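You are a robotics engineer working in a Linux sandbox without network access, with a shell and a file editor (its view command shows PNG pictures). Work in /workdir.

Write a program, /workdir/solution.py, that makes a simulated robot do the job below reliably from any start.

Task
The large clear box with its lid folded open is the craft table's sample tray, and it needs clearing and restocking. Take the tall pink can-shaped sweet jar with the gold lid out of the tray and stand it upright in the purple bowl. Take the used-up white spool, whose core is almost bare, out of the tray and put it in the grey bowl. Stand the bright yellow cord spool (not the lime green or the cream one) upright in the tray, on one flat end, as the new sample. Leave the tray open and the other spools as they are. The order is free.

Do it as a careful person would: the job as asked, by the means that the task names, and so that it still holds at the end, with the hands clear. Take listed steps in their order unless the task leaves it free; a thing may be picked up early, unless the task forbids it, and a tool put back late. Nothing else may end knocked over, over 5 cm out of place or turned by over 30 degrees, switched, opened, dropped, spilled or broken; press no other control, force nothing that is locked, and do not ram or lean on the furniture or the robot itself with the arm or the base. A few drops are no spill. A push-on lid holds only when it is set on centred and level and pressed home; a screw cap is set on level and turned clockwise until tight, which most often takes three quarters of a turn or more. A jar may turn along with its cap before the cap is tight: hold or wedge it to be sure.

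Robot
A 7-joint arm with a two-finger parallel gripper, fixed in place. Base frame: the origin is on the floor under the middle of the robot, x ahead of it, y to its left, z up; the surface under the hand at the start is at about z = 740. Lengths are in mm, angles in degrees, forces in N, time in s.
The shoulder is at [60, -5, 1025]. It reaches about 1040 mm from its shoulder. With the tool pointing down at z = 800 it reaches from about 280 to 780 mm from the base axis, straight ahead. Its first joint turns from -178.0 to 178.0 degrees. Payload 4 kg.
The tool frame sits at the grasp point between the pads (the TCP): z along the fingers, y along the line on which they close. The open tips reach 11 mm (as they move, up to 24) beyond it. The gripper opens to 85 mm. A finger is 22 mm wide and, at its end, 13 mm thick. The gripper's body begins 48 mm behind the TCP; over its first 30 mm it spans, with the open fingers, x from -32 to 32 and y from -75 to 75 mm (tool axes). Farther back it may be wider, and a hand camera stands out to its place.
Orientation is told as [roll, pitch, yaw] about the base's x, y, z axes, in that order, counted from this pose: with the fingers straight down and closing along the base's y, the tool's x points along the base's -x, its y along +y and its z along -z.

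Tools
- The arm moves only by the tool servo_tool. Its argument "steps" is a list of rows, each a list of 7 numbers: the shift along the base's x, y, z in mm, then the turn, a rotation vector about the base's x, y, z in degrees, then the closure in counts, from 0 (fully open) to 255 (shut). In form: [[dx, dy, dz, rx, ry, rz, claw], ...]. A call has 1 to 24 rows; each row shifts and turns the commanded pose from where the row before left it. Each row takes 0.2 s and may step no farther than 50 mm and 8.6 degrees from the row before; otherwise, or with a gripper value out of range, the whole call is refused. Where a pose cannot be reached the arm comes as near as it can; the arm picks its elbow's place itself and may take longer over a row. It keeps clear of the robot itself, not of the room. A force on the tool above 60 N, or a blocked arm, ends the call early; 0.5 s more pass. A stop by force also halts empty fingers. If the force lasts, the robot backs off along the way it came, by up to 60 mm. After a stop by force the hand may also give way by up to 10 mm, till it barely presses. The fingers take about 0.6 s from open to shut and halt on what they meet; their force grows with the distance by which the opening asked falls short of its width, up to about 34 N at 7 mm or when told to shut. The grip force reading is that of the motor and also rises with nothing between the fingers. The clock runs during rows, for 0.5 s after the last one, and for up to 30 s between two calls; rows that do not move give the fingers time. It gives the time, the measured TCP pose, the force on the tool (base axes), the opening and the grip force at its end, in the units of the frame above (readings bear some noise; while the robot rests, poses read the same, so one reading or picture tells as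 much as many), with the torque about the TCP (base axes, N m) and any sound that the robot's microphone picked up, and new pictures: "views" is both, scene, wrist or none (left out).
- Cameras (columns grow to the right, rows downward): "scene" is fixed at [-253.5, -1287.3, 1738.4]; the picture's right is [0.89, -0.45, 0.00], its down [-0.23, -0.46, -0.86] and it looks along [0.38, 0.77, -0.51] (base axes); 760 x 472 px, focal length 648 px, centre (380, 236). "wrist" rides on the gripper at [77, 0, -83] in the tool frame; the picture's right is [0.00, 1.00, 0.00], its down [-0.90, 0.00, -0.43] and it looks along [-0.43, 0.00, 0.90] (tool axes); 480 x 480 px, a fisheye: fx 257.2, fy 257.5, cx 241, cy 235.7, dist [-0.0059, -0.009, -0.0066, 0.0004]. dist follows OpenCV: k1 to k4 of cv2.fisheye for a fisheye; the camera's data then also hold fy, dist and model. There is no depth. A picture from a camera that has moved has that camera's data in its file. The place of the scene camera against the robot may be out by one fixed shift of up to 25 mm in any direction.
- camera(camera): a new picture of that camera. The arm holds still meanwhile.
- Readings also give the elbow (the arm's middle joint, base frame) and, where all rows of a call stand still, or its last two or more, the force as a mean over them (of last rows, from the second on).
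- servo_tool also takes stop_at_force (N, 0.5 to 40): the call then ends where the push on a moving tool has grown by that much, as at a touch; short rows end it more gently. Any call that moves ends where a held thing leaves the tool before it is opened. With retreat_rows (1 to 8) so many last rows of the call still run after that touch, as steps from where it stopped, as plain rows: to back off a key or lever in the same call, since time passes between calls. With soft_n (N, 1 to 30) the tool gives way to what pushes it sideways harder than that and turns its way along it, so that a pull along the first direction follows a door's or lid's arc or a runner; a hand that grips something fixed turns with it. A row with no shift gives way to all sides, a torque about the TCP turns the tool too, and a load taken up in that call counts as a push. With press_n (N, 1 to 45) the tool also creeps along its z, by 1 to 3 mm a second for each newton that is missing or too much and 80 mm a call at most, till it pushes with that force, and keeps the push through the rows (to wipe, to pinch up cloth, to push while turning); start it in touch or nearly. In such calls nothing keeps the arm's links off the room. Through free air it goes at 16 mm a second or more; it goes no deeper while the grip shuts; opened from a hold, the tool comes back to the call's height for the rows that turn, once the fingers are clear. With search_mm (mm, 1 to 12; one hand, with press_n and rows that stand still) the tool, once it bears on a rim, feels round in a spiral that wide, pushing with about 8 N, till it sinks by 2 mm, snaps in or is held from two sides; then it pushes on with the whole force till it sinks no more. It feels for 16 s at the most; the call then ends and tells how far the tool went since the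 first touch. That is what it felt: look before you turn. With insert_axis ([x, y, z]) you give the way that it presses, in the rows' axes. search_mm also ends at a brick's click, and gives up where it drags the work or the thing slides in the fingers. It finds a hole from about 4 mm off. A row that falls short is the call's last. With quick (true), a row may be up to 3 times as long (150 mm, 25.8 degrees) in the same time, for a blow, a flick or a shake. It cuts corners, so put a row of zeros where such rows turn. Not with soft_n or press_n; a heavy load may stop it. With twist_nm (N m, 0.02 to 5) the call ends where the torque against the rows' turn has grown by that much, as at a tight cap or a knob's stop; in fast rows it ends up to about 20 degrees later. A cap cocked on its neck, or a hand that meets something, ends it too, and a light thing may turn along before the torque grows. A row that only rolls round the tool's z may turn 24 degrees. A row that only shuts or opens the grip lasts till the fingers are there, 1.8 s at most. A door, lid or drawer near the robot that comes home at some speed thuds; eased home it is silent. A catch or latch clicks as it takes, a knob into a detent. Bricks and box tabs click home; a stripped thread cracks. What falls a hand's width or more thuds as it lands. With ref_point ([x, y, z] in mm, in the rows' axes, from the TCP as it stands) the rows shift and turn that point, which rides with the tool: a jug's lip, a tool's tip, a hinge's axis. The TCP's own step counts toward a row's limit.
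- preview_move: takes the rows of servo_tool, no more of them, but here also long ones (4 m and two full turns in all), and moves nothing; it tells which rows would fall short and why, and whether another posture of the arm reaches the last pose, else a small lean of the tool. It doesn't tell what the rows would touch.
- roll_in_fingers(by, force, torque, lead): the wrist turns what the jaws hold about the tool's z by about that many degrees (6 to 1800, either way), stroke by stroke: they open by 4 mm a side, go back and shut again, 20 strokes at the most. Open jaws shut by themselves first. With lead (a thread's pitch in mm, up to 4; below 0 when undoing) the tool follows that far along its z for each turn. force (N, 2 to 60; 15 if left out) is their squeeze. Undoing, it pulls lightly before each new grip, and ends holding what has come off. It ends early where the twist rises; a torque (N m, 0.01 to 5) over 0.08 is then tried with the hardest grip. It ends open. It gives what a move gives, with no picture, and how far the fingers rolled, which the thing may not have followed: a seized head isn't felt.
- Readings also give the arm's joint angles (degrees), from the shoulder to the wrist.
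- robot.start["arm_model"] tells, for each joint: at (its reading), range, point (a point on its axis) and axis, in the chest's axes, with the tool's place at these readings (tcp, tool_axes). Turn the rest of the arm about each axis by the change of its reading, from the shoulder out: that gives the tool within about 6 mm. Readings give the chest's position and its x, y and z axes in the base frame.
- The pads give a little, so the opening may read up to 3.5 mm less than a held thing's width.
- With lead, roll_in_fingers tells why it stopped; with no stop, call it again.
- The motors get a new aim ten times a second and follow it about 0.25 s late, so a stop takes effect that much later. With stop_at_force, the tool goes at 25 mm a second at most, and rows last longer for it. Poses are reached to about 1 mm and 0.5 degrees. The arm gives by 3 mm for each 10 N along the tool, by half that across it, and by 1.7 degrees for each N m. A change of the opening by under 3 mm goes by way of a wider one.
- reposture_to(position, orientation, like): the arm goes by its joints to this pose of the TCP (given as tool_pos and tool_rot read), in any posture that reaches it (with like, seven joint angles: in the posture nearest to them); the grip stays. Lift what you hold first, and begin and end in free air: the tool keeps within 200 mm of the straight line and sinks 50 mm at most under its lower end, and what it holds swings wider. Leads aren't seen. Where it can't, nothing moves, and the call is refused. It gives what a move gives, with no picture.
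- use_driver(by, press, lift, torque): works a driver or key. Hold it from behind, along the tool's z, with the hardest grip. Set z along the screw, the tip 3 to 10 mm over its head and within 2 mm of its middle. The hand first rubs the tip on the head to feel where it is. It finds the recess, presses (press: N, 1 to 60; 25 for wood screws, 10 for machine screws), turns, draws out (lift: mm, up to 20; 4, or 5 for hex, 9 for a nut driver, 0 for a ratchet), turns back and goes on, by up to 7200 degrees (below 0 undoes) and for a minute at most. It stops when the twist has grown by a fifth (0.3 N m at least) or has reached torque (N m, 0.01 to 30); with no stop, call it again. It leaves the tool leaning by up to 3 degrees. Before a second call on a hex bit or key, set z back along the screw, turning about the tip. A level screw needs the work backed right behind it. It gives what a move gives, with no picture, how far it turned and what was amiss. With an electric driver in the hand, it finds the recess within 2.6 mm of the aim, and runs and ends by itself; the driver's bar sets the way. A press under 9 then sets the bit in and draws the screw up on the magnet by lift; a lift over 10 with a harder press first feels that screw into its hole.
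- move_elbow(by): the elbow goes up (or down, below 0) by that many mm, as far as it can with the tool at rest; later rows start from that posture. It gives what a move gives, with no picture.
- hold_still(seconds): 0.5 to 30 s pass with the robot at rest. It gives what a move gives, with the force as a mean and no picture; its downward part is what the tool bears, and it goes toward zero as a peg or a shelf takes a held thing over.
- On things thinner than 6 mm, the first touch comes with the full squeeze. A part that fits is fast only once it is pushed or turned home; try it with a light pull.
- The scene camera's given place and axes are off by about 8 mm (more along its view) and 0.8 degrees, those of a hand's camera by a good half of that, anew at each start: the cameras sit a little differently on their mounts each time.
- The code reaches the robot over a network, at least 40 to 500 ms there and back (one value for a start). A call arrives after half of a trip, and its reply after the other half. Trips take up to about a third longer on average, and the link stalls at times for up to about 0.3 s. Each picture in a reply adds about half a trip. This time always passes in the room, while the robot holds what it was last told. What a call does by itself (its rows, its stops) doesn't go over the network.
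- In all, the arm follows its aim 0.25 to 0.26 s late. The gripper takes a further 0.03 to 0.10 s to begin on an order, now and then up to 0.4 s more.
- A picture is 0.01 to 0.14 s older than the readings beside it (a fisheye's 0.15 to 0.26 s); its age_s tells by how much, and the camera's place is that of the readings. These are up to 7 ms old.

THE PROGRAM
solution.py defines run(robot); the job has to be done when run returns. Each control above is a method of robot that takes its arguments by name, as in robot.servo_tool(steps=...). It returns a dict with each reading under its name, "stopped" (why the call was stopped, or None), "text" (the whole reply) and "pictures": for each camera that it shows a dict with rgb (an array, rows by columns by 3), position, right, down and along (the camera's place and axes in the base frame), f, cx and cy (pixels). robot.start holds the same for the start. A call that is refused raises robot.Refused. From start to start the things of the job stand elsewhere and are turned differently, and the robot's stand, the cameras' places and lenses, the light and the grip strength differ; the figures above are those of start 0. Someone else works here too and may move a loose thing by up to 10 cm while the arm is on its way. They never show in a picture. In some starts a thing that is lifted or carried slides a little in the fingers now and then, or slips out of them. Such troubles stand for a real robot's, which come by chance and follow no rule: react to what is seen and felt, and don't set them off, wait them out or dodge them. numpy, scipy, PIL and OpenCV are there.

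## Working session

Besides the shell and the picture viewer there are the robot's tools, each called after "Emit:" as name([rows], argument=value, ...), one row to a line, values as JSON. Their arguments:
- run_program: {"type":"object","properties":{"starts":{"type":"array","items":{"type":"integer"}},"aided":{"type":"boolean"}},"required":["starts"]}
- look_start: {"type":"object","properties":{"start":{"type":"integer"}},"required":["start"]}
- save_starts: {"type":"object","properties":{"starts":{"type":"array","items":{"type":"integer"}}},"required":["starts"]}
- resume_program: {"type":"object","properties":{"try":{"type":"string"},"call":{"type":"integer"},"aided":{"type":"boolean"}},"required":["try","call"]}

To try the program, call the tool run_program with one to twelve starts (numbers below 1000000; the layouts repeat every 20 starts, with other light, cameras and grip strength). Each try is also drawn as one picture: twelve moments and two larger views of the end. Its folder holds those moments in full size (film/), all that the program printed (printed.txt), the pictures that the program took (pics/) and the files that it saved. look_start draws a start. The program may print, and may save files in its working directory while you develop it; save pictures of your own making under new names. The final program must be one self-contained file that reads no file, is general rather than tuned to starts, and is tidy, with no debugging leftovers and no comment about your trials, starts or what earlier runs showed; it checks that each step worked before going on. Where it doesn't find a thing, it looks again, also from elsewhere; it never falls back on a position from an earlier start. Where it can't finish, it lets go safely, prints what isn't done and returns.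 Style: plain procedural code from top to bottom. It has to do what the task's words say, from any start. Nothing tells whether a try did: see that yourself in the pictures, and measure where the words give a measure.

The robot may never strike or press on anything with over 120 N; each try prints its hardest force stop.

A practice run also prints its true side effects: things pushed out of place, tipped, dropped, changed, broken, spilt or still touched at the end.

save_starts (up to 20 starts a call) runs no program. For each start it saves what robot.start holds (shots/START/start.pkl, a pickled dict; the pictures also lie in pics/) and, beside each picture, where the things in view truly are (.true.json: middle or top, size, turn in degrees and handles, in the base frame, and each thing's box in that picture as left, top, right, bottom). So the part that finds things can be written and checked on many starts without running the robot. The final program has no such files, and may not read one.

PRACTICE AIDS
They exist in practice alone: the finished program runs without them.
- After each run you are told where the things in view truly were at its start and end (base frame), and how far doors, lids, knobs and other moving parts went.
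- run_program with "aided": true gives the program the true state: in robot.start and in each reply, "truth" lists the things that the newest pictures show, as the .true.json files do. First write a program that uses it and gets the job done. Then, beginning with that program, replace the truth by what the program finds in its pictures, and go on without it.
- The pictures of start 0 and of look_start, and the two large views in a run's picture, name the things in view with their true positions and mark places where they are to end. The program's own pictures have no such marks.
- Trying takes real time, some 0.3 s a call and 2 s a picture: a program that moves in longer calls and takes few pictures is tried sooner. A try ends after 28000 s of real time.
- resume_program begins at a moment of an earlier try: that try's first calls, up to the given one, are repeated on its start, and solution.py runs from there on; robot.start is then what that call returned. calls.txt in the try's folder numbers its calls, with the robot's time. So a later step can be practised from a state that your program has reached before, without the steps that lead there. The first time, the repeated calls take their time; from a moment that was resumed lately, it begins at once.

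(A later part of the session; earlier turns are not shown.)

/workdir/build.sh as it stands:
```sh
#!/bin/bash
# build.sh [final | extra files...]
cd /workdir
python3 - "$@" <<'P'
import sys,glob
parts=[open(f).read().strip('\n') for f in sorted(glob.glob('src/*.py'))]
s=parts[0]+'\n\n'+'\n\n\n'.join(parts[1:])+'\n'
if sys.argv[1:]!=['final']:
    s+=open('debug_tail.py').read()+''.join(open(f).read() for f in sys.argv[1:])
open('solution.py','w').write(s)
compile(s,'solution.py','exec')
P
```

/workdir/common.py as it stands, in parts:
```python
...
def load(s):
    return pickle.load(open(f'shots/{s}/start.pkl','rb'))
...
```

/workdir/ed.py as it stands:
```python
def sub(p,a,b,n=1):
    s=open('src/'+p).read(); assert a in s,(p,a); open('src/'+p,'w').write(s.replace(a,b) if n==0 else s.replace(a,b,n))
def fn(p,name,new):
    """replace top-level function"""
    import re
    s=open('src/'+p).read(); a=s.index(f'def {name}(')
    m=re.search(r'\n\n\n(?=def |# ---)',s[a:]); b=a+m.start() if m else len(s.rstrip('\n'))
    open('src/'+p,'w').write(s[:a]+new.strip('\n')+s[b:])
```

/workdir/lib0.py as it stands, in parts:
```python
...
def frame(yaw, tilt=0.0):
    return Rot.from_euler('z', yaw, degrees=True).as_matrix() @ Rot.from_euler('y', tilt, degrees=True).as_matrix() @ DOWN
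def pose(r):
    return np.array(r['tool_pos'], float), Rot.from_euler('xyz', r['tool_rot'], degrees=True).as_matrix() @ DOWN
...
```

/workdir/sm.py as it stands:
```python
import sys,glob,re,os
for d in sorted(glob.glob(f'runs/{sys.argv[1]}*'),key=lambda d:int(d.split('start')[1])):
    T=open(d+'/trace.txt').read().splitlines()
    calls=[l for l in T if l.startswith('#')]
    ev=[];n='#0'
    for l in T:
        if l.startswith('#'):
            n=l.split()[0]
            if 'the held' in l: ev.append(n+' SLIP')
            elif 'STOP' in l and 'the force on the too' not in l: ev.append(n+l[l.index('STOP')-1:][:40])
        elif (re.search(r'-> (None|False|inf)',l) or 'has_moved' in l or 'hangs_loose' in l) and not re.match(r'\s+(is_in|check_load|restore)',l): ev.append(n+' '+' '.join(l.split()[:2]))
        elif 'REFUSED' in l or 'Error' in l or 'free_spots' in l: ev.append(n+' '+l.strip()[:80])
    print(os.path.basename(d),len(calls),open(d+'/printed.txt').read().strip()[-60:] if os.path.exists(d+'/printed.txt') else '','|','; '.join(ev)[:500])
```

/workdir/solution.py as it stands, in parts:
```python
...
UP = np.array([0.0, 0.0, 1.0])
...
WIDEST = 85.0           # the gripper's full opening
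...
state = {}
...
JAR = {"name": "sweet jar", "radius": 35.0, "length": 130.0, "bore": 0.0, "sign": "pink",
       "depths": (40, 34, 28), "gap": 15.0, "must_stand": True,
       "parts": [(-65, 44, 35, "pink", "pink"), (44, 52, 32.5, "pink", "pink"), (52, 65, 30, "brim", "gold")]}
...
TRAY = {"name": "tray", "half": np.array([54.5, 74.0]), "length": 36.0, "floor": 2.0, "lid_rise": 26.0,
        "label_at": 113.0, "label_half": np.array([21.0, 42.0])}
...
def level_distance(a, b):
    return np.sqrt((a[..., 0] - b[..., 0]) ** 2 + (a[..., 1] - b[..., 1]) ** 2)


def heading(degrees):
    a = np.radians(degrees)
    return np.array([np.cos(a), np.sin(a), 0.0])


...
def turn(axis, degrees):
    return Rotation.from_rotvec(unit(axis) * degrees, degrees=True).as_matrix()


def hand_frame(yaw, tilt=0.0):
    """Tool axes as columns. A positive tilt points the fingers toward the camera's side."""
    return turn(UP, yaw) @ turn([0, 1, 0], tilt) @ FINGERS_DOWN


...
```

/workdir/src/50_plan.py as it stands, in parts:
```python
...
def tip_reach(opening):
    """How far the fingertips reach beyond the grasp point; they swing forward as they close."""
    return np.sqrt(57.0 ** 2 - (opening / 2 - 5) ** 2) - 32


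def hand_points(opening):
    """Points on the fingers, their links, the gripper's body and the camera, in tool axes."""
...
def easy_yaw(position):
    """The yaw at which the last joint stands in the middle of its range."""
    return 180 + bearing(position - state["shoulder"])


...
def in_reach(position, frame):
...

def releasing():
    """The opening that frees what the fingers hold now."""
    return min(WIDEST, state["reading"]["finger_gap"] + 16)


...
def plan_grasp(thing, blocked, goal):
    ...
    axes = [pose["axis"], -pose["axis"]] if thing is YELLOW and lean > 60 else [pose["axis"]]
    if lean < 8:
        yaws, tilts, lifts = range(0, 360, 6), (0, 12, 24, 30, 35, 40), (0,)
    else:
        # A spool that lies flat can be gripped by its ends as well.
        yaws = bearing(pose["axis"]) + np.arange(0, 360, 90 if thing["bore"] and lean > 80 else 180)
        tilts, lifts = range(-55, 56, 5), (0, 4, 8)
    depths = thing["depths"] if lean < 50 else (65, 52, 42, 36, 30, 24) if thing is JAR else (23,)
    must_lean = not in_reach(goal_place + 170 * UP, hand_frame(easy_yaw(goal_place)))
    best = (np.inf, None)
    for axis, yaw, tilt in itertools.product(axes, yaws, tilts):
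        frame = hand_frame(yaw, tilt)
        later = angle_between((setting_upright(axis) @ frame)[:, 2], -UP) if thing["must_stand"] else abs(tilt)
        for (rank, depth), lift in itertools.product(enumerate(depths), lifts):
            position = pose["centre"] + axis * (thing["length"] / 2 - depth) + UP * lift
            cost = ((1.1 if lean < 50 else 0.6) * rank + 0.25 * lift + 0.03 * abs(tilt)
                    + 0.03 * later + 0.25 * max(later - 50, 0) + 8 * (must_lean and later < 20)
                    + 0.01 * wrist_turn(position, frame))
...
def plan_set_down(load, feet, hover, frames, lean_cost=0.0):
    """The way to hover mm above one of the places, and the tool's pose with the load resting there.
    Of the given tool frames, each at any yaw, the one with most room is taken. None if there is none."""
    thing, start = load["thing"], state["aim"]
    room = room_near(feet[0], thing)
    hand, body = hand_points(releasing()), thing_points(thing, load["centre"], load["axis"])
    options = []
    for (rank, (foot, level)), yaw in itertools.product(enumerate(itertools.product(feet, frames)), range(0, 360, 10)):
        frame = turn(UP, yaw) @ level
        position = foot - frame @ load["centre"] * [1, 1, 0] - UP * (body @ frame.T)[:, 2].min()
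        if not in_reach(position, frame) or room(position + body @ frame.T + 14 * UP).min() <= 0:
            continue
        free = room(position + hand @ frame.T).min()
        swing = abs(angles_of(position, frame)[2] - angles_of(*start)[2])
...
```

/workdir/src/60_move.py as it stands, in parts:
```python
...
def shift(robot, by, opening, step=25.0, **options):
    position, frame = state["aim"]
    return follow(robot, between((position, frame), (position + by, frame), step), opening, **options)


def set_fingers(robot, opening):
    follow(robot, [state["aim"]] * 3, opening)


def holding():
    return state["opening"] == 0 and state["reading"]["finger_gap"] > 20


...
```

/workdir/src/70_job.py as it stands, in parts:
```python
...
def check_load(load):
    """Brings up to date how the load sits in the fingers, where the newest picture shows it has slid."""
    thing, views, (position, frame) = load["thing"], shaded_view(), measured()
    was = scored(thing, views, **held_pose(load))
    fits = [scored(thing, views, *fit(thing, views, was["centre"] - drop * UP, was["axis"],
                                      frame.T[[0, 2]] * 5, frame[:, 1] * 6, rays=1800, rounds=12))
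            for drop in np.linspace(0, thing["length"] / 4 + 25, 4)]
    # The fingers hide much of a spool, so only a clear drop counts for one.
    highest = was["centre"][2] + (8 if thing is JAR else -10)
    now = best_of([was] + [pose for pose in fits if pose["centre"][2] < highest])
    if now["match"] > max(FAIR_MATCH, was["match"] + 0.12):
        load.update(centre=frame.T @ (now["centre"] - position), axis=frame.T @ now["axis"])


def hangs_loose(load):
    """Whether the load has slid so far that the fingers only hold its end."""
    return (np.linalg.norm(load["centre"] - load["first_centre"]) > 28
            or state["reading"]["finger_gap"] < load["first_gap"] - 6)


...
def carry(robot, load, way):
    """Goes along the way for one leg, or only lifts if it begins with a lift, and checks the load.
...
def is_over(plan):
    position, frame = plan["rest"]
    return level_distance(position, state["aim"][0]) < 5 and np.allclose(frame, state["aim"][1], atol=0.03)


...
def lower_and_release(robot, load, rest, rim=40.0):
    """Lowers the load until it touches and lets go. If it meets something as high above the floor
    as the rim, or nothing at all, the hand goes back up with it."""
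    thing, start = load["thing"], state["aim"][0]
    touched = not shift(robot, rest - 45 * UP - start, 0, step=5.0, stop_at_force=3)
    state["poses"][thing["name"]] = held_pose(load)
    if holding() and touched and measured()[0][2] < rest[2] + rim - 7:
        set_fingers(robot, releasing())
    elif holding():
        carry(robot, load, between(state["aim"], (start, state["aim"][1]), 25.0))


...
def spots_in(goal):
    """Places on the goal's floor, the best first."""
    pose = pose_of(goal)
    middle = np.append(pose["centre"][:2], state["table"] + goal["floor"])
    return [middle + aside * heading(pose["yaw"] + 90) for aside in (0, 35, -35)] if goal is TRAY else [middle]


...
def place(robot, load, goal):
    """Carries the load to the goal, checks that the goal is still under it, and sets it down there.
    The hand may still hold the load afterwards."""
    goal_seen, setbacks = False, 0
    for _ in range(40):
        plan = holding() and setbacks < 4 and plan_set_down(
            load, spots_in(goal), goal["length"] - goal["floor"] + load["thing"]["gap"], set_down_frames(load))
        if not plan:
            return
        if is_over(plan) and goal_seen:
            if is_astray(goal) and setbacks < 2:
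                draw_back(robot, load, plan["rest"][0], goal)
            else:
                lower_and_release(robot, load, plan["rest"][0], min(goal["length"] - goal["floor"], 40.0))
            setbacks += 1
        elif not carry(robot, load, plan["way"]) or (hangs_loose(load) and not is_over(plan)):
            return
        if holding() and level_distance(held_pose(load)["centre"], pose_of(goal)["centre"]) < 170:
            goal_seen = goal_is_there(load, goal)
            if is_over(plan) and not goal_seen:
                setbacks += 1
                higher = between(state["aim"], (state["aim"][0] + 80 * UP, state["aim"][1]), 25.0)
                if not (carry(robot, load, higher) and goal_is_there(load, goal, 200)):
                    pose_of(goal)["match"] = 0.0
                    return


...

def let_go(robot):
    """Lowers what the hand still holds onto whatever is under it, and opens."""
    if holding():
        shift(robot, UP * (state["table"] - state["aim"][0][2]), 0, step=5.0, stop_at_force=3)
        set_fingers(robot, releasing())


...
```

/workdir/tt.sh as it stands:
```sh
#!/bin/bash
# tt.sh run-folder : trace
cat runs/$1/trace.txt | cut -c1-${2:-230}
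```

```bash
cd /workdir && cat > /tmp/e.py <<'E'
import sys; sys.path.insert(0,'/workdir')
from ed import *
sub('50_plan.py','''def releasing():
    """The opening that frees what the fingers hold now."""
    return min(WIDEST, state["reading"]["finger_gap"] + 16)
''','''def releasing(thing):
    """The opening that just frees a thing."""
    return 2 * thing["radius"] + 9
''')
sub('50_plan.py','hand_points(releasing())','hand_points(releasing(thing))')
sub('50_plan.py','''    must_lean = not in_reach(goal_place + 170 * UP, hand_frame(easy_yaw(goal_place)))
''','''    must_lean = not all(in_reach(goal_place + rise * UP, hand_frame(easy_yaw(goal_place)))
                        for rise in (thing["length"] / 2, 170))
''')
sub('60_move.py','''def holding():''','''def release(robot, thing):
    """Opens just enough to free a thing. Fingers that jam against a bowl's sides would take
    the bowl along, so they then shut again and open a little higher up."""
    set_fingers(robot, releasing(thing))
    for _ in range(3):
        if state["reading"]["finger_gap"] > releasing(thing) - 2.5:
            return
        set_fingers(robot, 0)
        shift(robot, 7 * UP, 0)
        set_fingers(robot, releasing(thing))


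def holding():''')
sub('70_job.py','''        set_fingers(robot, opening)
    shift(robot, UP * (hover[2] - state["aim"][0][2]), opening)
''','''        release(robot, thing)
    shift(robot, UP * (hover[2] - state["aim"][0][2]), releasing(thing))
''')
sub('70_job.py','''        set_fingers(robot, releasing())
    elif''','''        release(robot, thing)
    elif''')
sub('70_job.py','''def let_go(robot):''','''def let_go(robot, load):''')
sub('70_job.py','''        set_fingers(robot, releasing())
''','''        release(robot, load["thing"])
''')
sub('70_job.py','''                let_go(robot)''','''                let_go(robot, load)''')
sub('70_job.py','''    """Brings up to date how the load sits in the fingers, where the newest picture shows it has slid."""''',
'''    """Brings up to date how the load sits in the fingers, where the newest picture or the opening shows a slide."""''')
sub('70_job.py','''axis=frame.T @ now["axis"])
''','''axis=frame.T @ now["axis"])
    # On the jar the fingers can only close further once its body has slid out beyond their tips.
    gap = state["reading"]["finger_gap"]
    if thing is JAR and gap < load["first_gap"] - 4:
        beyond = thing["parts"][0][1] + tip_reach(gap) + load["centre"] @ load["axis"]
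        load["centre"] = load["centre"] - max(beyond, 0) * load["axis"]
''')
sub('70_job.py','''    return [middle + aside * heading(pose["yaw"] + 90) for aside in (0, 35, -35)] if goal is TRAY else [middle]
''','''    if goal is not TRAY:
        return [middle]
    return [middle + turn(UP, pose["yaw"]) @ [x, y, 0] for x, y in ((0, 0), (0, 35), (0, -35), (22, 0), (-22, 0))]
''')
sub('70_job.py','''        elif not carry(robot, load, plan["way"]) or (hangs_loose(load) and not is_over(plan)):
            return
''','''        elif not carry(robot, load, plan["way"]):
            return
        elif hangs_loose(load) and level_distance(plan["rest"][0], state["aim"][0]) > 110:
            return
''')
sub('70_job.py','''    The hand may still hold the load afterwards."""
    goal_seen''','''    It stops short if the load comes loose before it is over the goal, so the hand may still hold it afterwards."""
    goal_seen''')
E
python3 /tmp/e.py && ./build.sh final && awk 'length>120' solution.py; ./build.sh; sed -n '/^def place/,/^def put_aside/p' src/70_job.py
```

```text
def place(robot, load, goal):
    """Carries the load to the goal, checks that the goal is still under it, and sets it down there.
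    It stops short if the load comes loose before it is over the goal, so the hand may still hold it afterwards."""
    goal_seen, setbacks = False, 0
    for _ in range(40):
        plan = holding() and setbacks < 4 and plan_set_down(
            load, spots_in(goal), goal["length"] - goal["floor"] + load["thing"]["gap"], set_down_frames(load))
        if not plan:
            return
        if is_over(plan) and goal_seen:
            if is_astray(goal) and setbacks < 2:
                draw_back(robot, load, plan["rest"][0], goal)
            else:
                lower_and_release(robot, load, plan["rest"][0], min(goal["length"] - goal["floor"], 40.0))
            setbacks += 1
        elif not carry(robot, load, plan["way"]):
            return
        elif hangs_loose(load) and level_distance(plan["rest"][0], state["aim"][0]) > 110:
            return
        if holding() and level_distance(held_pose(load)["centre"], pose_of(goal)["centre"]) < 170:
            goal_seen = goal_is_there(load, goal)
            if is_over(plan) and not goal_seen:
                setbacks += 1
                higher = between(state["aim"], (state["aim"][0] + 80 * UP, state["aim"][1]), 25.0)
                if not (carry(robot, load, higher) and goal_is_there(load, goal, 200)):
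                    pose_of(goal)["match"] = 0.0
                    return


def put_aside(robot, load):
```

Emit:
resume_program(try="021_start220", call=5, aided=true)

```text
start 220: the program ran to its end; ended at 828 s after 181 calls; force stops 0; side effects: kit bowl tipped; kit bowl was pushed out of place; picture: runs/025_start220/film.png
truly, at the start (base frame, mm): sealed fruit drop jar middle [320.0, 93.0, 807.0], turned -90.0 degrees; kit bowl middle [387.0, 242.0, 765.0], turned -16.0 degrees; used-up cord spool middle [320.0, 17.0, 765.0], turned -90.0 degrees; slop bowl middle [400.0, -343.0, 770.0], turned 71.0 degrees; cord spool middle [882.0, 165.0, 808.0], turned -90.0 degrees; card box middle [320.0, 60.0, 758.0], turned -90.0 degrees; second jig outer clip lever middle [595.0, -10.0, 829.0], turned to -2.0 degrees (shut -2.0, open 24.0); letter clip middle [612.0, -5.0, 839.0], turned 15.0 degrees; card box lid middle [432.0, 60.0, 783.0], turned to 170.0 degrees (shut 0.0, open 170.0); workshop card middle [600.0, -260.0, 740.0], turned -85.0 degrees; bracelet jig middle [696.0, 18.0, 784.0], turned 15.0 degrees
truly, at the end (base frame, mm): sealed fruit drop jar middle [265.0, 270.0, 805.0], turned -38.0 degrees; kit bowl middle [505.0, 551.0, 770.0], turned 100.0 degrees; used-up cord spool middle [402.0, -344.0, 767.0], turned -89.0 degrees; slop bowl middle [400.0, -343.0, 770.0], turned 71.0 degrees; cord spool middle [322.0, 42.0, 765.0], turned -116.0 degrees; card box middle [320.0, 42.0, 758.0], turned -90.0 degrees; workshop card middle [585.0, -400.0, 740.0], turned -97.0 degrees; spare clip lever middle [591.0, -528.0, 752.0], turned to -35.0 degrees (shut -35.0, open 24.0); workshop card middle [600.0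, -260.0, 740.0], turned -85.0 degrees; letter clip middle [597.0, -539.0, 762.0], turned -65.0 degrees; dial middle [560.0, -620.0, 788.0], turned to 0.0 degrees (shut 0.0, open 355.0); session timer middle [560.0, -620.0, 757.0], turned -90.0 degrees; pencil middle [690.0, -410.0, 744.0], turned -82.0 degrees
truly, parts that move: second jig outer clip lever turns from -2 (shut) to 24 (open) degrees: -2 at the start, -2 to -2 on the way, -2 at the end; card box lid turns from 0 (shut) to 170 (open) degrees: 170 at the start, 170 to 170 on the way, 170 at the end; second jig sliding post slides from 0 (shut) to 140 (open) mm: 0 at the start, 0 to 0 on the way, 0 at the end; second jig inner clip lever turns from -2 (shut) to 24 (open) degrees: -2 at the start, -2 to -2 on the way, -2 at the end; second jig wing nut turns from 0 (shut) to 180 (open) degrees: 0 at the start, 0 to 0 on the way, 0 at the end; first jig outer clip lever turns from -2 (shut) to 24 (open) degrees: -2 at the start, -2 to -2 on the way, -2 at the end; first jig sliding post slides from 0 (shut) to 140 (open) mm: 0 at the start, 0 to 0 on the way, 0 at the end; red pliers arm turns from 0 (shut) to 10 (open) degrees: -0 at the start, -0 to -0 on the way, -0 at the end
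Not done: the sweet jar is not in the purple bowl as asked; the purple bowl was pushed aside and is not back in its place.
```

Emit:
resume_program(try="021_start229", call=5, aided=true)

```text
start 229: the program ran to its end; ended at 349 s after 76 calls; force stops 0; side effects: none; picture: runs/026_start229/film.png
truly, at the start (base frame, mm): sealed fruit drop jar middle [320.0, 93.0, 807.0], turned -90.0 degrees; kit bowl middle [264.0, 307.0, 765.0], turned 18.0 degrees; used-up cord spool middle [320.0, 17.0, 765.0], turned -90.0 degrees; slop bowl middle [259.0, -287.0, 770.0], turned -102.0 degrees; cord spool middle [882.0, 165.0, 808.0], turned -90.0 degrees; card box middle [320.0, 60.0, 758.0], turned -90.0 degrees; card box lid middle [431.0, 60.0, 783.0], turned to 170.0 degrees (shut 0.0, open 170.0); second jig outer clip lever middle [595.0, -10.0, 829.0], turned to -2.0 degrees (shut -2.0, open 24.0); letter clip middle [612.0, -5.0, 839.0], turned 15.0 degrees; bracelet jig middle [696.0, 19.0, 784.0], turned 15.0 degrees; second jig sliding post middle [727.0, 27.0, 784.0], slid to 0.0 (shut 0.0, open 140.0); complex bracelet instruction sheet middle [670.0, 198.0, 740.0]; simple bracelet instruction sheet middle [670.0, 201.0, 740.0]; second jig inner clip lever middle [781.0, 41.0, 829.0], turned to -2.0 degrees (shut -2.0, open 24.0); braid bracelet instruction sheet middle [673.0, 254.0, 741.0]; letter clip middle [798.0, 45.0, 839.0], turned 15.0 degrees
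truly, at the end (base frame, mm): sealed fruit drop jar middle [263.0, 307.0, 809.0], turned -90.0 degrees; kit bowl middle [264.0, 307.0, 765.0], turned 18.0 degrees; used-up cord spool middle [259.0, -287.0, 767.0], turned -86.0 degrees; slop bowl middle [259.0, -287.0, 770.0], turned -102.0 degrees; cord spool middle [318.0, 59.0, 765.0], turned -154.0 degrees; card box middle [320.0, 60.0, 758.0], turned -90.0 degrees
truly, parts that move: card box lid turns from 0 (shut) to 170 (open) degrees: 170 at the start, 170 to 170 on the way, 170 at the end; second jig outer clip lever turns from -2 (shut) to 24 (open) degrees: -2 at the start, -2 to -2 on the way, -2 at the end; second jig sliding post slides from 0 (shut) to 140 (open) mm: 0 at the start, 0 to 0 on the way, 0 at the end; second jig inner clip lever turns from -2 (shut) to 24 (open) degrees: -2 at the start, -2 to -2 on the way, -2 at the end; first jig outer clip lever turns from -2 (shut) to 24 (open) degrees: -2 at the start, -2 to -2 on the way, -2 at the end; first jig sliding post slides from 0 (shut) to 140 (open) mm: 0 at the start, 0 to 0 on the way, 0 at the end; second jig wing nut turns from 0 (shut) to 180 (open) degrees: 0 at the start, 0 to 0 on the way, 0 at the end; red pliers arm turns from 0 (shut) to 10 (open) degrees: -0 at the start, -0 to -0 on the way, -0 at the end
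Done: the tray is cleared and restocked.
```

```bash
cd /workdir && python3 sm.py 025; python3 sm.py 026
```

```text
025_start220 182 e purple bowl was pushed aside and is not back in its place. | #13P SLIP; #16P find purple; #23P has_moved sweet; #23P pick sweet; #28P has_moved sweet; #28P pick sweet; #33 plan_set_down ->; #33 free_spots sweet -> ([327,260,745],[387,220,745],[307,330,745],[377,310,745]); #41P has_moved sweet; #41P pick sweet; #46 plan_set_down ->; #46 free_spots sweet -> ([316,271,745],[366,221,745],[306,341,745],[386,291,745]); #54 plan_set_down ->; #54 free_spots sweet -> ([317,262,745],[377,222,745],[307,332,745],[377,302,745]); #62 plan_set_down ->; #62 free_spots sw
026_start229 77 Done: the tray is cleared and restocked. | #24P has_moved used-up; #24P pick used-up
```

```bash
cd /workdir && ls && wc -l src/*.py && ./tt.sh 025_start220 150 | head -150
```

```text
aided1.py
build.sh
common.py
debug_tail.py
dev.py
ed.py
h1.py
h_home.py
h_lie.py
keep_final_021.py
lg.py
lib0.py
pics
reg.py
runs
sheet.py
sheet2.py
shots
sm.py
solution.py
src
start0
t1.py
t10.py
t11.py
t12.py
t13.py
t14.py
t15.py
t16.py
t2.py
t3.py
t4.py
t5.py
t6.py
t7.py
t8.py
t9.py
t_cal.py
t_col.py
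t_fit.py
t_map.py
t_pap.py
t_tray.py
tr.py
tt.sh
v
   27 src/00_head.py
   32 src/05_things.py
  109 src/10_geom.py
   78 src/20_calib.py
   36 src/25_layers.py
  288 src/30_cast.py
   56 src/35_tray.py
  116 src/40_map.py
  214 src/50_plan.py
  112 src/60_move.py
  356 src/70_job.py
 1424 total
#0P start 489,280,1038 0,0,-95 g85   
#1 repos 490,-190,1040 0,0,100 g85   
#2P  490,-190,1039 0,0,100 g85   
#3P  480,0,1079 0,8,-180 g85   
#4P  570,60,1019 0,36,180 g85   
#5P  489,280,1038 0,0,-95 g85   
  calibrate  -> 570 [-2,2,-10,0,0,1]744.65 [4s]
  find tray -> {-0.50 1.13 [320,60,763]}  [4s]
  find purple -> {[387,244,770] UP 0.84}  
  find grey -> {[399,-344,775] UP 0.96}  
  find sweet -> {[318,92,813] UP 0.74}  [7s]
  find used-up -> {[319,17,769] UP 0.77}  [4s]
  find yellow -> {[884,165,813] UP 0.63}  [22s]
#6P  274,172,938 0,0,-160 g85   
#7P  334,2,939 0,0,-160 g85   
  find sweet -> {[321,92,814] UP 0.80}  
  find tray -> {0.00 1.54 [321,59,763]}  
  find purple -> {[388,242,770] UP 0.91}  
  find used-up -> {[323,17,776] UP 0.88}  
  is_in sweet purple -> False  
  plan_grasp sweet purple -> {([321,92,839],rpy[0, 0, -162]) UP}  
#8P  321,93,912 0,0,-162 g85   
#9P  323,93,838 0,0,-162 g85   
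#10  323,93,838 0,0,-162 g69   
  pick sweet purple -> {[-1,0,24] [-0.01,0.0,-1.0]}  
  plan_set_down  -> {([389,242,838],rpy[0, 0, -162]) 134.06}  
#11P  323,93,883 0,0,-162 g69    |jar 321,92,852 t0
  check_load  -> None {[-1,0,24] [-0.01,0.0,-1.0]} 
  find purple -> {[388,241,770] UP 0.94}  
  plan_set_down  -> {([389,241,838],rpy[0, 0, -162]) 134.97}  
#12P  341,135,899 0,0,-162 g69    |jar 339,134,867 t0
  find purple -> {[388,241,770] UP 0.87}  
  plan_set_down  -> {([389,241,838],rpy[0, 0, -162]) 135.15}  
#13P  361,178,899 0,0,-162 g0 STOP row 3: the held thing left th   |jar 356,201,805 t0 |kit 505,551,770 t176 |used-up 320,10,765 t0 |card 320,42,758 t
#14  399,168,973 0,0,-152 g0   
#15P  430,160,940 0,0,-144 g85   
#16P  323,304,940 0,0,-144 g85   
  find purple -> None  
#17P  287,352,1074 0,0,-144 g85   
#18P  464,110,1075 0,0,-144 g85   
  find purple -> {[504,541,770] UP 0.69}  
#19P  486,377,939 0,30,-130 g85   
#20P  345,490,939 0,30,-130 g85   
  find purple -> {[498,541,770] UP 0.76}  
#21P  300,248,939 0,0,-149 g85   
#22P  392,92,938 0,0,-149 g85   
  find sweet -> {[358,201,813] UP 0.76}  [4s]
  find tray -> {0.00 1.06 [321,43,763]}  
  find used-up -> {[322,11,772] UP 0.87}  
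  plan_grasp sweet purple -> {([358,201,850],rpy[0, 24, -150]) UP}  
  is_in sweet purple -> False  
  plan_grasp sweet purple -> {([358,201,850],rpy[0, 24, -150]) UP}  
#23P  356,201,913 0,24,-150 g85    |jar 266,200,805 t0
  has_moved sweet -> True  
  pick sweet purple -> None  
#24P  293,267,939 0,0,-146 g85   
#25P  394,117,939 0,0,-146 g85   
  find sweet -> {[267,200,811] UP 0.86}  
#26P  318,124,939 0,0,-136 g85   
#27P  192,254,939 0,0,-136 g85   
  find sweet -> {[269,201,813] UP 0.78}  
  find tray -> {0.00 1.35 [322,41,763]}  
  find used-up -> {[321,11,771] UP 0.87}  
  plan_grasp sweet purple -> {([269,201,850],rpy[0, 24, -84]) UP}  
  is_in sweet purple -> False  
  plan_grasp sweet purple -> {([269,201,850],rpy[0, 24, -84]) UP}  
#28P  268,201,914 0,24,-84 g85   
  has_moved sweet -> True  
  pick sweet purple -> None  
#29P  195,255,938 0,0,-136 g85   
#30P  320,125,939 0,0,-136 g85   
  find sweet -> {[268,201,813] UP 0.79}  
  find tray -> {0.00 1.20 [321,41,763]}  
  find used-up -> {[321,11,771] UP 0.86}  
  plan_grasp sweet purple -> {([268,201,850],rpy[0, 24, -84]) UP}  
  is_in sweet purple -> False  
  plan_grasp sweet purple -> {([268,201,850],rpy[0, 24, -84]) UP}  
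#31P  267,200,914 0,24,-84 g85   
#32P  267,200,849 0,24,-84 g85   
#33  267,200,850 0,24,-84 g69   
  pick sweet purple -> {[-15,0,34] [0.41,-0.0,-0.91]}  
  plan_set_down  -> None  
  free_spots sweet -> ([327,260,745],[387,220,745],[307,330,745],[377,310,745])  
  plan_set_down  -> {([267,200,847],rpy[0, 24, -74]) 130.15}  
#34P  266,200,861 0,24,-74 g69    |jar 266,200,816 t0
  check_load  -> None {[-21,0,31] [0.5,-0.0,-0.87]} 
  plan_set_down  -> {([266,203,847],rpy[0, 30, -74]) 130.29}  
#35P  266,202,862 0,30,-74 g69    |jar 264,207,818 t6
  plan_set_down  -> {([266,203,847],rpy[0, 30, -74]) 129.95}  
#36  265,202,852 0,30,-74 g69 STOP row 4: the force on the tool    |jar 264,207,807 t5
#37  265,202,852 0,30,-74 g79    |jar 263,211,805 t0
#38  234,224,916 0,17,-100 g79   
#39P  193,253,940 0,0,-136 g85   
#40P  318,124,940 0,0,-136 g85   
  find sweet -> {[264,211,813] UP 0.78}  
  find tray -> {0.00 1.27 [322,42,763]}  
  is_in sweet purple -> False  
  plan_grasp sweet purple -> {([264,211,850],rpy[0, 24, -84]) UP}  
#41P  265,211,915 0,24,-84 g85   
  has_moved sweet -> True  
  pick sweet purple -> None  
#42P  190,263,939 0,0,-134 g85   
#43P  320,138,940 0,0,-134 g85   
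  find sweet -> {[265,211,813] UP 0.80}  
  find tray -> {0.00 1.32 [321,42,763]}  
  is_in sweet purple -> False  
  plan_grasp sweet purple -> {([265,211,850],rpy[0, 24, -84]) UP}  
#44P  266,212,915 0,24,-84 g85   
#45P  266,211,851 0,24,-84 g85   
#46  266,211,851 0,24,-84 g69    |jar 265,211,805 t0
  pick sweet purple -> {[-15,0,35] [0.4,-0.0,-0.92]}  
  plan_set_down  -> None  
  free_spots sweet -> ([316,271,745],[366,221,745],[306,341,745],[386,291,745])  
  plan_set_down  -> {([266,211,848],rpy[0, 24, -84]) 129.92}  
#47  266,211,851 0,24,-84 g69 STOP row 2: the force on the tool   
#48  266,212,851 0,24,-84 g80   
#49  290,180,914 0,14,-106 g80   
#50P  319,138,939 0,0,-134 g85   
#51P  191,264,939 0,0,-134 g85   
  find sweet -> {[267,212,813] UP 0.79}  
  find tray -> {0.00 1.35 [322,42,763]}  
  is_in sweet purple -> False  
  plan_grasp sweet purple -> {([267,212,850],rpy[0, 24, -84]) UP}  
#52P  268,212,914 0,24,-84 g85   
#53P  268,212,850 0,24,-84 g85   
#54  267,212,850 0,24,-84 g69    |jar 267,212,805 t0
  pick sweet purple -> {[-16,0,33] [0.41,0.0,-0.91]}  
  plan_set_down  -> None  
  free_spots sweet -> ([317,262,745],[377,222,745],[307,332,745],[377,302,745])  
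  plan_set_down  -> {([267,213,846],rpy[0, 24, -84]) 129.73}  
#55  267,212,850 0,24,-84 g69 STOP row 2: the force on the tool   
#56  268,213,850 0,24,-84 g79   
#57  237,234,913 0,14,-105 g79   
#58P  193,265,940 0,0,-134 g86   
#59P  322,139,940 0,0,-134 g86   
  find sweet -> {[268,212,813] UP 0.79}  
  find tray -> {0.00 1.22 [321,42,763]}  
  is_in sweet purple -> False  
  plan_grasp sweet purple -> {([268,212,850],rpy[0, 24, -84]) UP}  
#60P  269,213,914 0,24,-84 g86   
#61P  269,213,850 0,24,-84 g86   
#62  269,212,850 0,24,-84 g69    |jar 269,211,805 t0
  pick sweet purple -> {[-15,0,34] [0.41,-0.0,-0.91]}  
  plan_set_down  -> None  
  free_spots sweet -> ([319,262,745],[379,222,745],[309,332,745],[379,302,745])  
  plan_set_down  -> {([269,212,847],rpy[0, 24, -84]) 129.76}  
#63  268,212,850 0,24,-84 g69 STOP row 2: the force on the tool   
#64  270,213,850 0,24,-84 g79   
#65  238,234,914 0,14,-105 g79   
#66P  194,264,940 0,0,-134 g85   
```

```bash
cd /workdir && cat src/70_job.py
```

```text
# ---------------------------------------------------------------- the job

def begin(robot):
    model = robot.start["arm_model"]
    shoulder, elbow, wrist, tool = (np.array(p) for p in (*model["point"][1::2], model["tcp"]))
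    state.clear()
    state.update(reading=robot.start, opening=WIDEST, mount=np.zeros(6), table=740.0,
                 poses={}, homes={}, neighbours=[],
                 shoulder=np.array(robot.start["chest position"]) + model["point"][0] * np.array([1, 1, 0]),
                 links=[np.linalg.norm(b - a) for a, b in ((shoulder, elbow), (elbow, wrist), (wrist, tool))])
    state["aim"] = measured()
    state["middle"] = state["shoulder"] + [470, 0, 0]


def sweep(robot, aside=0.0):
    """Pictures of the whole table in front of the robot, from high up and with the hand turned every way."""
    views = []
    for ahead, left, height, yaw, tilt in ((-40, -190, 300, 100, 0), (-50, 0, 340, 180, 8),
                                           (40, 60, 280, 180, 36), (-40, 280, 300, 265, 0)):
        position = np.append(state["middle"][:2] + [ahead, left + aside], state["table"] + height)
        frame = hand_frame(yaw, tilt)
        if not views:
            reposture(robot, position, frame)
        if follow(robot, between(state["aim"], (position, frame), 45.0), WIDEST, look=True):
            views.append(state["view"])
    return views


def survey(robot):
    """Calibrates the camera, finds everything the job names and maps the rest."""
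    poses, middle = state["poses"], state["middle"]
    views = [read_view(robot.start["pictures"]["wrist"])]
    calibrated = False
    for aside in (0.0, -130.0, 130.0):
        new = sweep(robot, aside)
        views += new
        calibrated = calibrated or calibrate(views, middle) > 80
        map_clutter(views)
        for thing in (TRAY, PURPLE, GREY, JAR, USED, YELLOW):
            near, reach = middle, 450 if thing is TRAY else 700
            if "tray" in poses and (thing is JAR or thing is USED) and not aside:
                near, reach = poses["tray"]["centre"], 120
            if thing["name"] not in poses:
                find(thing, new, np.append(near[:2], state["table"] + thing["length"] / 2), reach, FAIR_MATCH)
            if thing["name"] in poses and thing is not YELLOW:
                unmap(thing, pose_of(thing))
        if calibrated and len(poses) == 2 * len(JOBS):
            return


def study(robot, thing):
    """Finds a thing from close by: first where it was last seen, then from higher up, then anywhere.
    Returns the pictures in which it was found, or None."""
    wrong = []
    for stage in ("close", "high", "all", "all"):
        if stage != "close":
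            near = pose_of(thing)["centre"]
            views = look_at(robot, near, 330.0, 150.0) if stage == "high" else sweep(robot)
            if not (views and find(thing, views, near, 400 if stage == "high" else 800, FAIR_MATCH, wrong)):
                continue
        for _ in range(3):
            near = pose_of(thing)["centre"]
            views = look_at(robot, near)
            if len(views) < 2 or not find(thing, views, near, 170):
                wrong += [near] if stage != "close" else []
                break
            if level_distance(pose_of(thing)["centre"], near) < 70:
                return views
    return None


def look_around(views, thing):
    """Brings up to date the poses of the job's other things that stand near this one.
    Those that the pictures should show but do not are marked as doubtful."""
    hidden = [hide(view, thing, pose_of(thing)) for view in views]
    for other in (TRAY, PURPLE, GREY, JAR, USED, YELLOW):
        was = state["poses"].get(other["name"])
        if other is not thing and was and level_distance(was["centre"], pose_of(thing)["centre"]) < 200:
            if not find(other, hidden, was["centre"], 130):
                was["match"] = 0.0


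def shaded_view():
    """The newest picture, in a list, with allowance for the hand's shadow on what is white."""
    view = state["view"]
    return [dict(view, white=np.maximum(view["white"], 0.75 * view["pale"]))]


def has_moved(thing, trusted):
    """Whether the newest picture shows the thing away from where it was. If it is about there, its pose
    is brought up to date. A picture that does not show it at all counts only against an untrusted pose."""
    views, was = shaded_view(), pose_of(thing)
    now = scored(thing, views, *fit(thing, views, was["centre"], was["axis"], np.eye(3)[:2] * 4, rays=6000, rounds=10))
    if now["match"] < FAIR_MATCH:
        return not trusted
    state["poses"][thing["name"]] = now
    return level_distance(now["centre"], was["centre"]) > 7


def pick(robot, thing, goal, blocked, trusted):
    """Grips the thing where it was just seen. Returns how it sits in the tool's axes, or None.
    A pose that the hand could not get to is added to blocked."""
    pose = pose_of(thing)
    grasp = plan_grasp(thing, blocked, goal)
    if not grasp:
        return None
    (position, frame), opening = grasp["pose"], opening_for(thing)
    top = thing_points(thing, pose["centre"], pose["axis"])[:, 2].max()
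    hover = np.append(position[:2], top + TRAVEL_GAP - (hand_points(opening) @ frame.T)[:, 2].min())
    if not travel(robot, hover, frame, opening):
        blocked.append((position, frame))
        return None
    if has_moved(thing, trusted):
        return None
    position = position + pose_of(thing)["centre"] - pose["centre"]
    above = (np.append(position[:2], hover[2] - 8), frame)
    if not follow(robot, [above] + between(above, (position, frame), 5.0), opening, look=True, stop_at_force=5):
        blocked.append((position, frame))
    elif trusted or not has_moved(thing, False):
        set_fingers(robot, 0)
        (position, frame), gap = measured(), state["reading"]["finger_gap"]
        # The closing fingers centre the thing and turn it square to themselves.
        centre, axis = frame.T @ (pose_of(thing)["centre"] - position) * [1, 0, 1], frame.T @ grasp["axis"]
        by_ends = abs(axis[1]) > 0.7
        widths = [thing["length"]] if by_ends else [2 * part[2] for part in thing["parts"]]
        if min(widths) - 5 < gap < max(widths) + 4:
            return {"thing": thing, "centre": centre, "axis": unit(axis * ([0, 1, 0] if by_ends else [1, 0, 1])),
                    "first_centre": centre, "first_gap": gap}
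        release(robot, thing)
    shift(robot, UP * (hover[2] - state["aim"][0][2]), releasing(thing))
    return None


def held_pose(load):
    position, frame = measured()
    return {"centre": position + frame @ load["centre"], "axis": frame @ load["axis"]}


def check_load(load):
    """Brings up to date how the load sits in the fingers, where the newest picture or the opening shows a slide."""
    thing, views, (position, frame) = load["thing"], shaded_view(), measured()
    was = scored(thing, views, **held_pose(load))
    fits = [scored(thing, views, *fit(thing, views, was["centre"] - drop * UP, was["axis"],
                                      frame.T[[0, 2]] * 5, frame[:, 1] * 6, rays=1800, rounds=12))
            for drop in np.linspace(0, thing["length"] / 4 + 25, 4)]
    # The fingers hide much of a spool, so only a clear drop counts for one.
    highest = was["centre"][2] + (8 if thing is JAR else -10)
    now = best_of([was] + [pose for pose in fits if pose["centre"][2] < highest])
    if now["match"] > max(FAIR_MATCH, was["match"] + 0.12):
        load.update(centre=frame.T @ (now["centre"] - position), axis=frame.T @ now["axis"])
    # On the jar the fingers can only close further once its body has slid out beyond their tips.
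    gap = state["reading"]["finger_gap"]
    if thing is JAR and gap < load["first_gap"] - 4:
        beyond = thing["parts"][0][1] + tip_reach(gap) + load["centre"] @ load["axis"]
        load["centre"] = load["centre"] - max(beyond, 0) * load["axis"]


def hangs_loose(load):
    """Whether the load has slid so far that the fingers only hold its end."""
    return (np.linalg.norm(load["centre"] - load["first_centre"]) > 28
            or state["reading"]["finger_gap"] < load["first_gap"] - 6)


def doubt_bowls_by(thing):
    """Notes where the bowls stood that a slipping thing may have struck, and has them looked at again."""
    for bowl in (PURPLE, GREY):
        was = state["poses"].get(bowl["name"])
        if was and level_distance(was["centre"], pose_of(thing)["centre"]) < bowl["radius"] + thing["radius"] + 20:
            state["homes"].setdefault(bowl["name"], was["centre"])
            was["match"] = 0.0


def carry(robot, load, way):
    """Goes along the way for one leg, or only lifts if it begins with a lift, and checks the load.
    True if the hand got there with the load."""
    start, seat = state["aim"][0], load["centre"]
    gone = np.array([level_distance(position, start) for position, _ in way])
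    lift = [pose for pose, far in zip(way, gone) if far < 0.01]
    if lift and lift[-1][0][2] > start[2] + 12:
        way = lift
    elif gone[-1] > LEG + 15:
        way = way[:np.searchsorted(gone, LEG)]
    arrived = follow(robot, way, 0, look=True) and holding()
    if arrived:
        check_load(load)
    state["poses"][load["thing"]["name"]] = held_pose(load)
    if not arrived or hangs_loose(load) or np.linalg.norm(load["centre"] - seat) > 8:
        doubt_bowls_by(load["thing"])
    return arrived


def is_over(plan):
    position, frame = plan["rest"]
    return level_distance(position, state["aim"][0]) < 5 and np.allclose(frame, state["aim"][1], atol=0.03)


def set_down_frames(load):
    """The ways to hold the tool for setting the load down, apart from its yaw, the best first."""
    frame = state["aim"][1]
    if not load["thing"]["must_stand"]:
        return [turn(frame[:, 1], lean) @ frame for lean in (0, 15, -15, 30, -30)]
    axis = frame @ load["axis"]
    return [frame if angle_between(axis, UP) < 4 else setting_upright(axis) @ frame]


def lower_and_release(robot, load, rest, rim=40.0):
    """Lowers the load until it touches and lets go. If it meets something as high above the floor
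    as the rim, or nothing at all, the hand goes back up with it."""
    thing, start = load["thing"], state["aim"][0]
    touched = not shift(robot, rest - 45 * UP - start, 0, step=5.0, stop_at_force=3)
    state["poses"][thing["name"]] = held_pose(load)
    if holding() and touched and measured()[0][2] < rest[2] + rim - 7:
        release(robot, thing)
    elif holding():
        carry(robot, load, between(state["aim"], (start, state["aim"][1]), 25.0))


def draw_back(robot, load, rest, bowl):
    """Dips the load into a bowl that is astray, slides the bowl home with it and lifts the load out again."""
    start, frame = state["aim"]
    back = (state["homes"][bowl["name"]] - pose_of(bowl)["centre"]) * [1, 1, 0]
    play = unit(back) * (0.78 * bowl["radius"] - load["thing"]["radius"])
    for by in (rest + 20 * UP - start, back + play, -play):
        if not shift(robot, by, 0, step=5.0, stop_at_force=5):
            break
    pose_of(bowl)["centre"] = pose_of(bowl)["centre"] + (state["aim"][0] - start) * [1, 1, 0]
    carry(robot, load, between(state["aim"], (np.append(state["aim"][0][:2], start[2]), frame), 25.0))


def spots_in(goal):
    """Places on the goal's floor, the best first."""
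    pose = pose_of(goal)
    middle = np.append(pose["centre"][:2], state["table"] + goal["floor"])
    if goal is not TRAY:
        return [middle]
    return [middle + turn(UP, pose["yaw"]) @ [x, y, 0] for x, y in ((0, 0), (0, 35), (0, -35), (22, 0), (-22, 0))]


def goal_is_there(load, goal, reach=130):
    """Whether the newest picture shows the goal near where it was last seen, or the hand hides that place."""
    view, centre = hide(state["view"], load["thing"], held_pose(load)), pose_of(goal)["centre"]
    rim = centre + UP * goal["length"] / 2 + 62 * np.array([heading(way) for way in range(0, 360, 10)])
    return bool(find(goal, [view], centre, reach)) or from_above(view, "seen", rim).mean() < 0.3


def place(robot, load, goal):
    """Carries the load to the goal, checks that the goal is still under it, and sets it down there.
    It stops short if the load comes loose before it is over the goal, so the hand may still hold it afterwards."""
    goal_seen, setbacks = False, 0
    for _ in range(40):
        plan = holding() and setbacks < 4 and plan_set_down(
            load, spots_in(goal), goal["length"] - goal["floor"] + load["thing"]["gap"], set_down_frames(load))
        if not plan:
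            return
        if is_over(plan) and goal_seen:
            if is_astray(goal) and setbacks < 2:
                draw_back(robot, load, plan["rest"][0], goal)
            else:
                lower_and_release(robot, load, plan["rest"][0], min(goal["length"] - goal["floor"], 40.0))
            setbacks += 1
        elif not carry(robot, load, plan["way"]):
            return
        elif hangs_loose(load) and level_distance(plan["rest"][0], state["aim"][0]) > 110:
            return
        if holding() and level_distance(held_pose(load)["centre"], pose_of(goal)["centre"]) < 170:
            goal_seen = goal_is_there(load, goal)
            if is_over(plan) and not goal_seen:
                setbacks += 1
                higher = between(state["aim"], (state["aim"][0] + 80 * UP, state["aim"][1]), 25.0)
                if not (carry(robot, load, higher) and goal_is_there(load, goal, 200)):
                    pose_of(goal)["match"] = 0.0
                    return


def put_aside(robot, load):
    """Sets the load down right where it is or on the bare table: standing if the hand can do that,
    else turned so that it is easier to stand up next time. The hand may still hold it afterwards."""
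    if not holding():
        return
    below = np.append(held_pose(load)["centre"][:2], state["table"])
    spots = free_spots(load["thing"], below)
    for stand, spot in [(True, below), *itertools.product((True, False), spots)]:
        for _ in range(12):
            frames = set_down_frames(load) if stand else [state["aim"][1]]
            plan = holding() and plan_set_down(load, [spot], load["thing"]["gap"], frames, 0.0 if stand else 0.1)
            if plan and is_over(plan):
                lower_and_release(robot, load, plan["rest"][0])
                break
            if not (plan and carry(robot, load, plan["way"])):
                break


def let_go(robot, load):
    """Lowers what the hand still holds onto whatever is under it, and opens."""
    if holding():
        shift(robot, UP * (state["table"] - state["aim"][0][2]), 0, step=5.0, stop_at_force=3)
        release(robot, load["thing"])


def is_in(thing, goal):
    """Whether the thing, as last seen, rests on the goal's floor, and stands upright if it has to."""
    pose, target = pose_of(thing), pose_of(goal)
    if goal is TRAY:
        inside = box_distance(tray_axes(pose["centre"], target), TRAY["half"]) < -0.7 * thing["radius"]
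    else:
        inside = level_distance(pose["centre"], target["centre"]) < goal["radius"] - thing["radius"]
    return inside and (lean_of(pose) < 8 or not thing["must_stand"]) and lowest(thing, pose) < state["table"] + 18


def move_into(robot, thing, goal):
    """Gets one thing to its goal. True once the pictures show it there."""
    blocked, earlier, fell = [], [], False
    for tries_left in range(8, -1, -1):
        if pose_of(goal)["match"] < GOOD_MATCH + 0.1 and not study(robot, goal):
            return False
        views = study(robot, thing)
        if not views:
            return False
        look_around(views, thing)
        centre = pose_of(thing)["centre"]
        # A thing that fell into its place is gripped again and set down properly, if the hand has room.
        reseat = fell and tries_left and len(blocked) < 2 and plan_grasp(thing, blocked, goal)
        if is_in(thing, goal) and not reseat:
            if pose_of(goal)["match"] >= GOOD_MATCH:
                return True
        elif tries_left:
            if thing is YELLOW and not earlier and map_value("clutter", centre[None])[0] > centre[2]:
                unmap(thing, pose_of(thing))
                state["neighbours"] = [c for c in rings(views, centre, 130, 0.6) if level_distance(c, centre) > 40]
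            # A place where the thing has now been found twice running is trusted.
            load = pick(robot, thing, goal, blocked, any(level_distance(c, centre) < 4 for c in earlier[-1:]))
            earlier.append(centre)
            if load:
                place(robot, load, goal)
                put_aside(robot, load)
                let_go(robot, load)
                fell = state["opening"] == 0
    return False


def run(robot):
    begin(robot)
    survey(robot)
    left = {}
    # The earlier steps are looked at once more at the end, in case later work has upset them.
    for thing, goal in JOBS + JOBS[:-1]:
        left.pop(thing["name"], None)
        missing = [part["name"] for part in (thing, goal) if part["name"] not in state["poses"]]
        if missing:
            left[thing["name"]] = f"the {' and the '.join(missing)} could not be found"
        elif not move_into(robot, thing, goal):
            left[thing["name"]] = f"the {thing['name']} is not in the {goal['name']} as asked"
    for bowl in filter(is_astray, (PURPLE, GREY)):
        left[bowl["name"]] = f"the {bowl['name']} was pushed aside and is not back in its place"
    shift(robot, UP * max(state["table"] + 220 - state["aim"][0][2], 0), state["opening"])
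    print("Not done: " + "; ".join(left.values()) + "." if left else "Done: the tray is cleared and restocked.")
```

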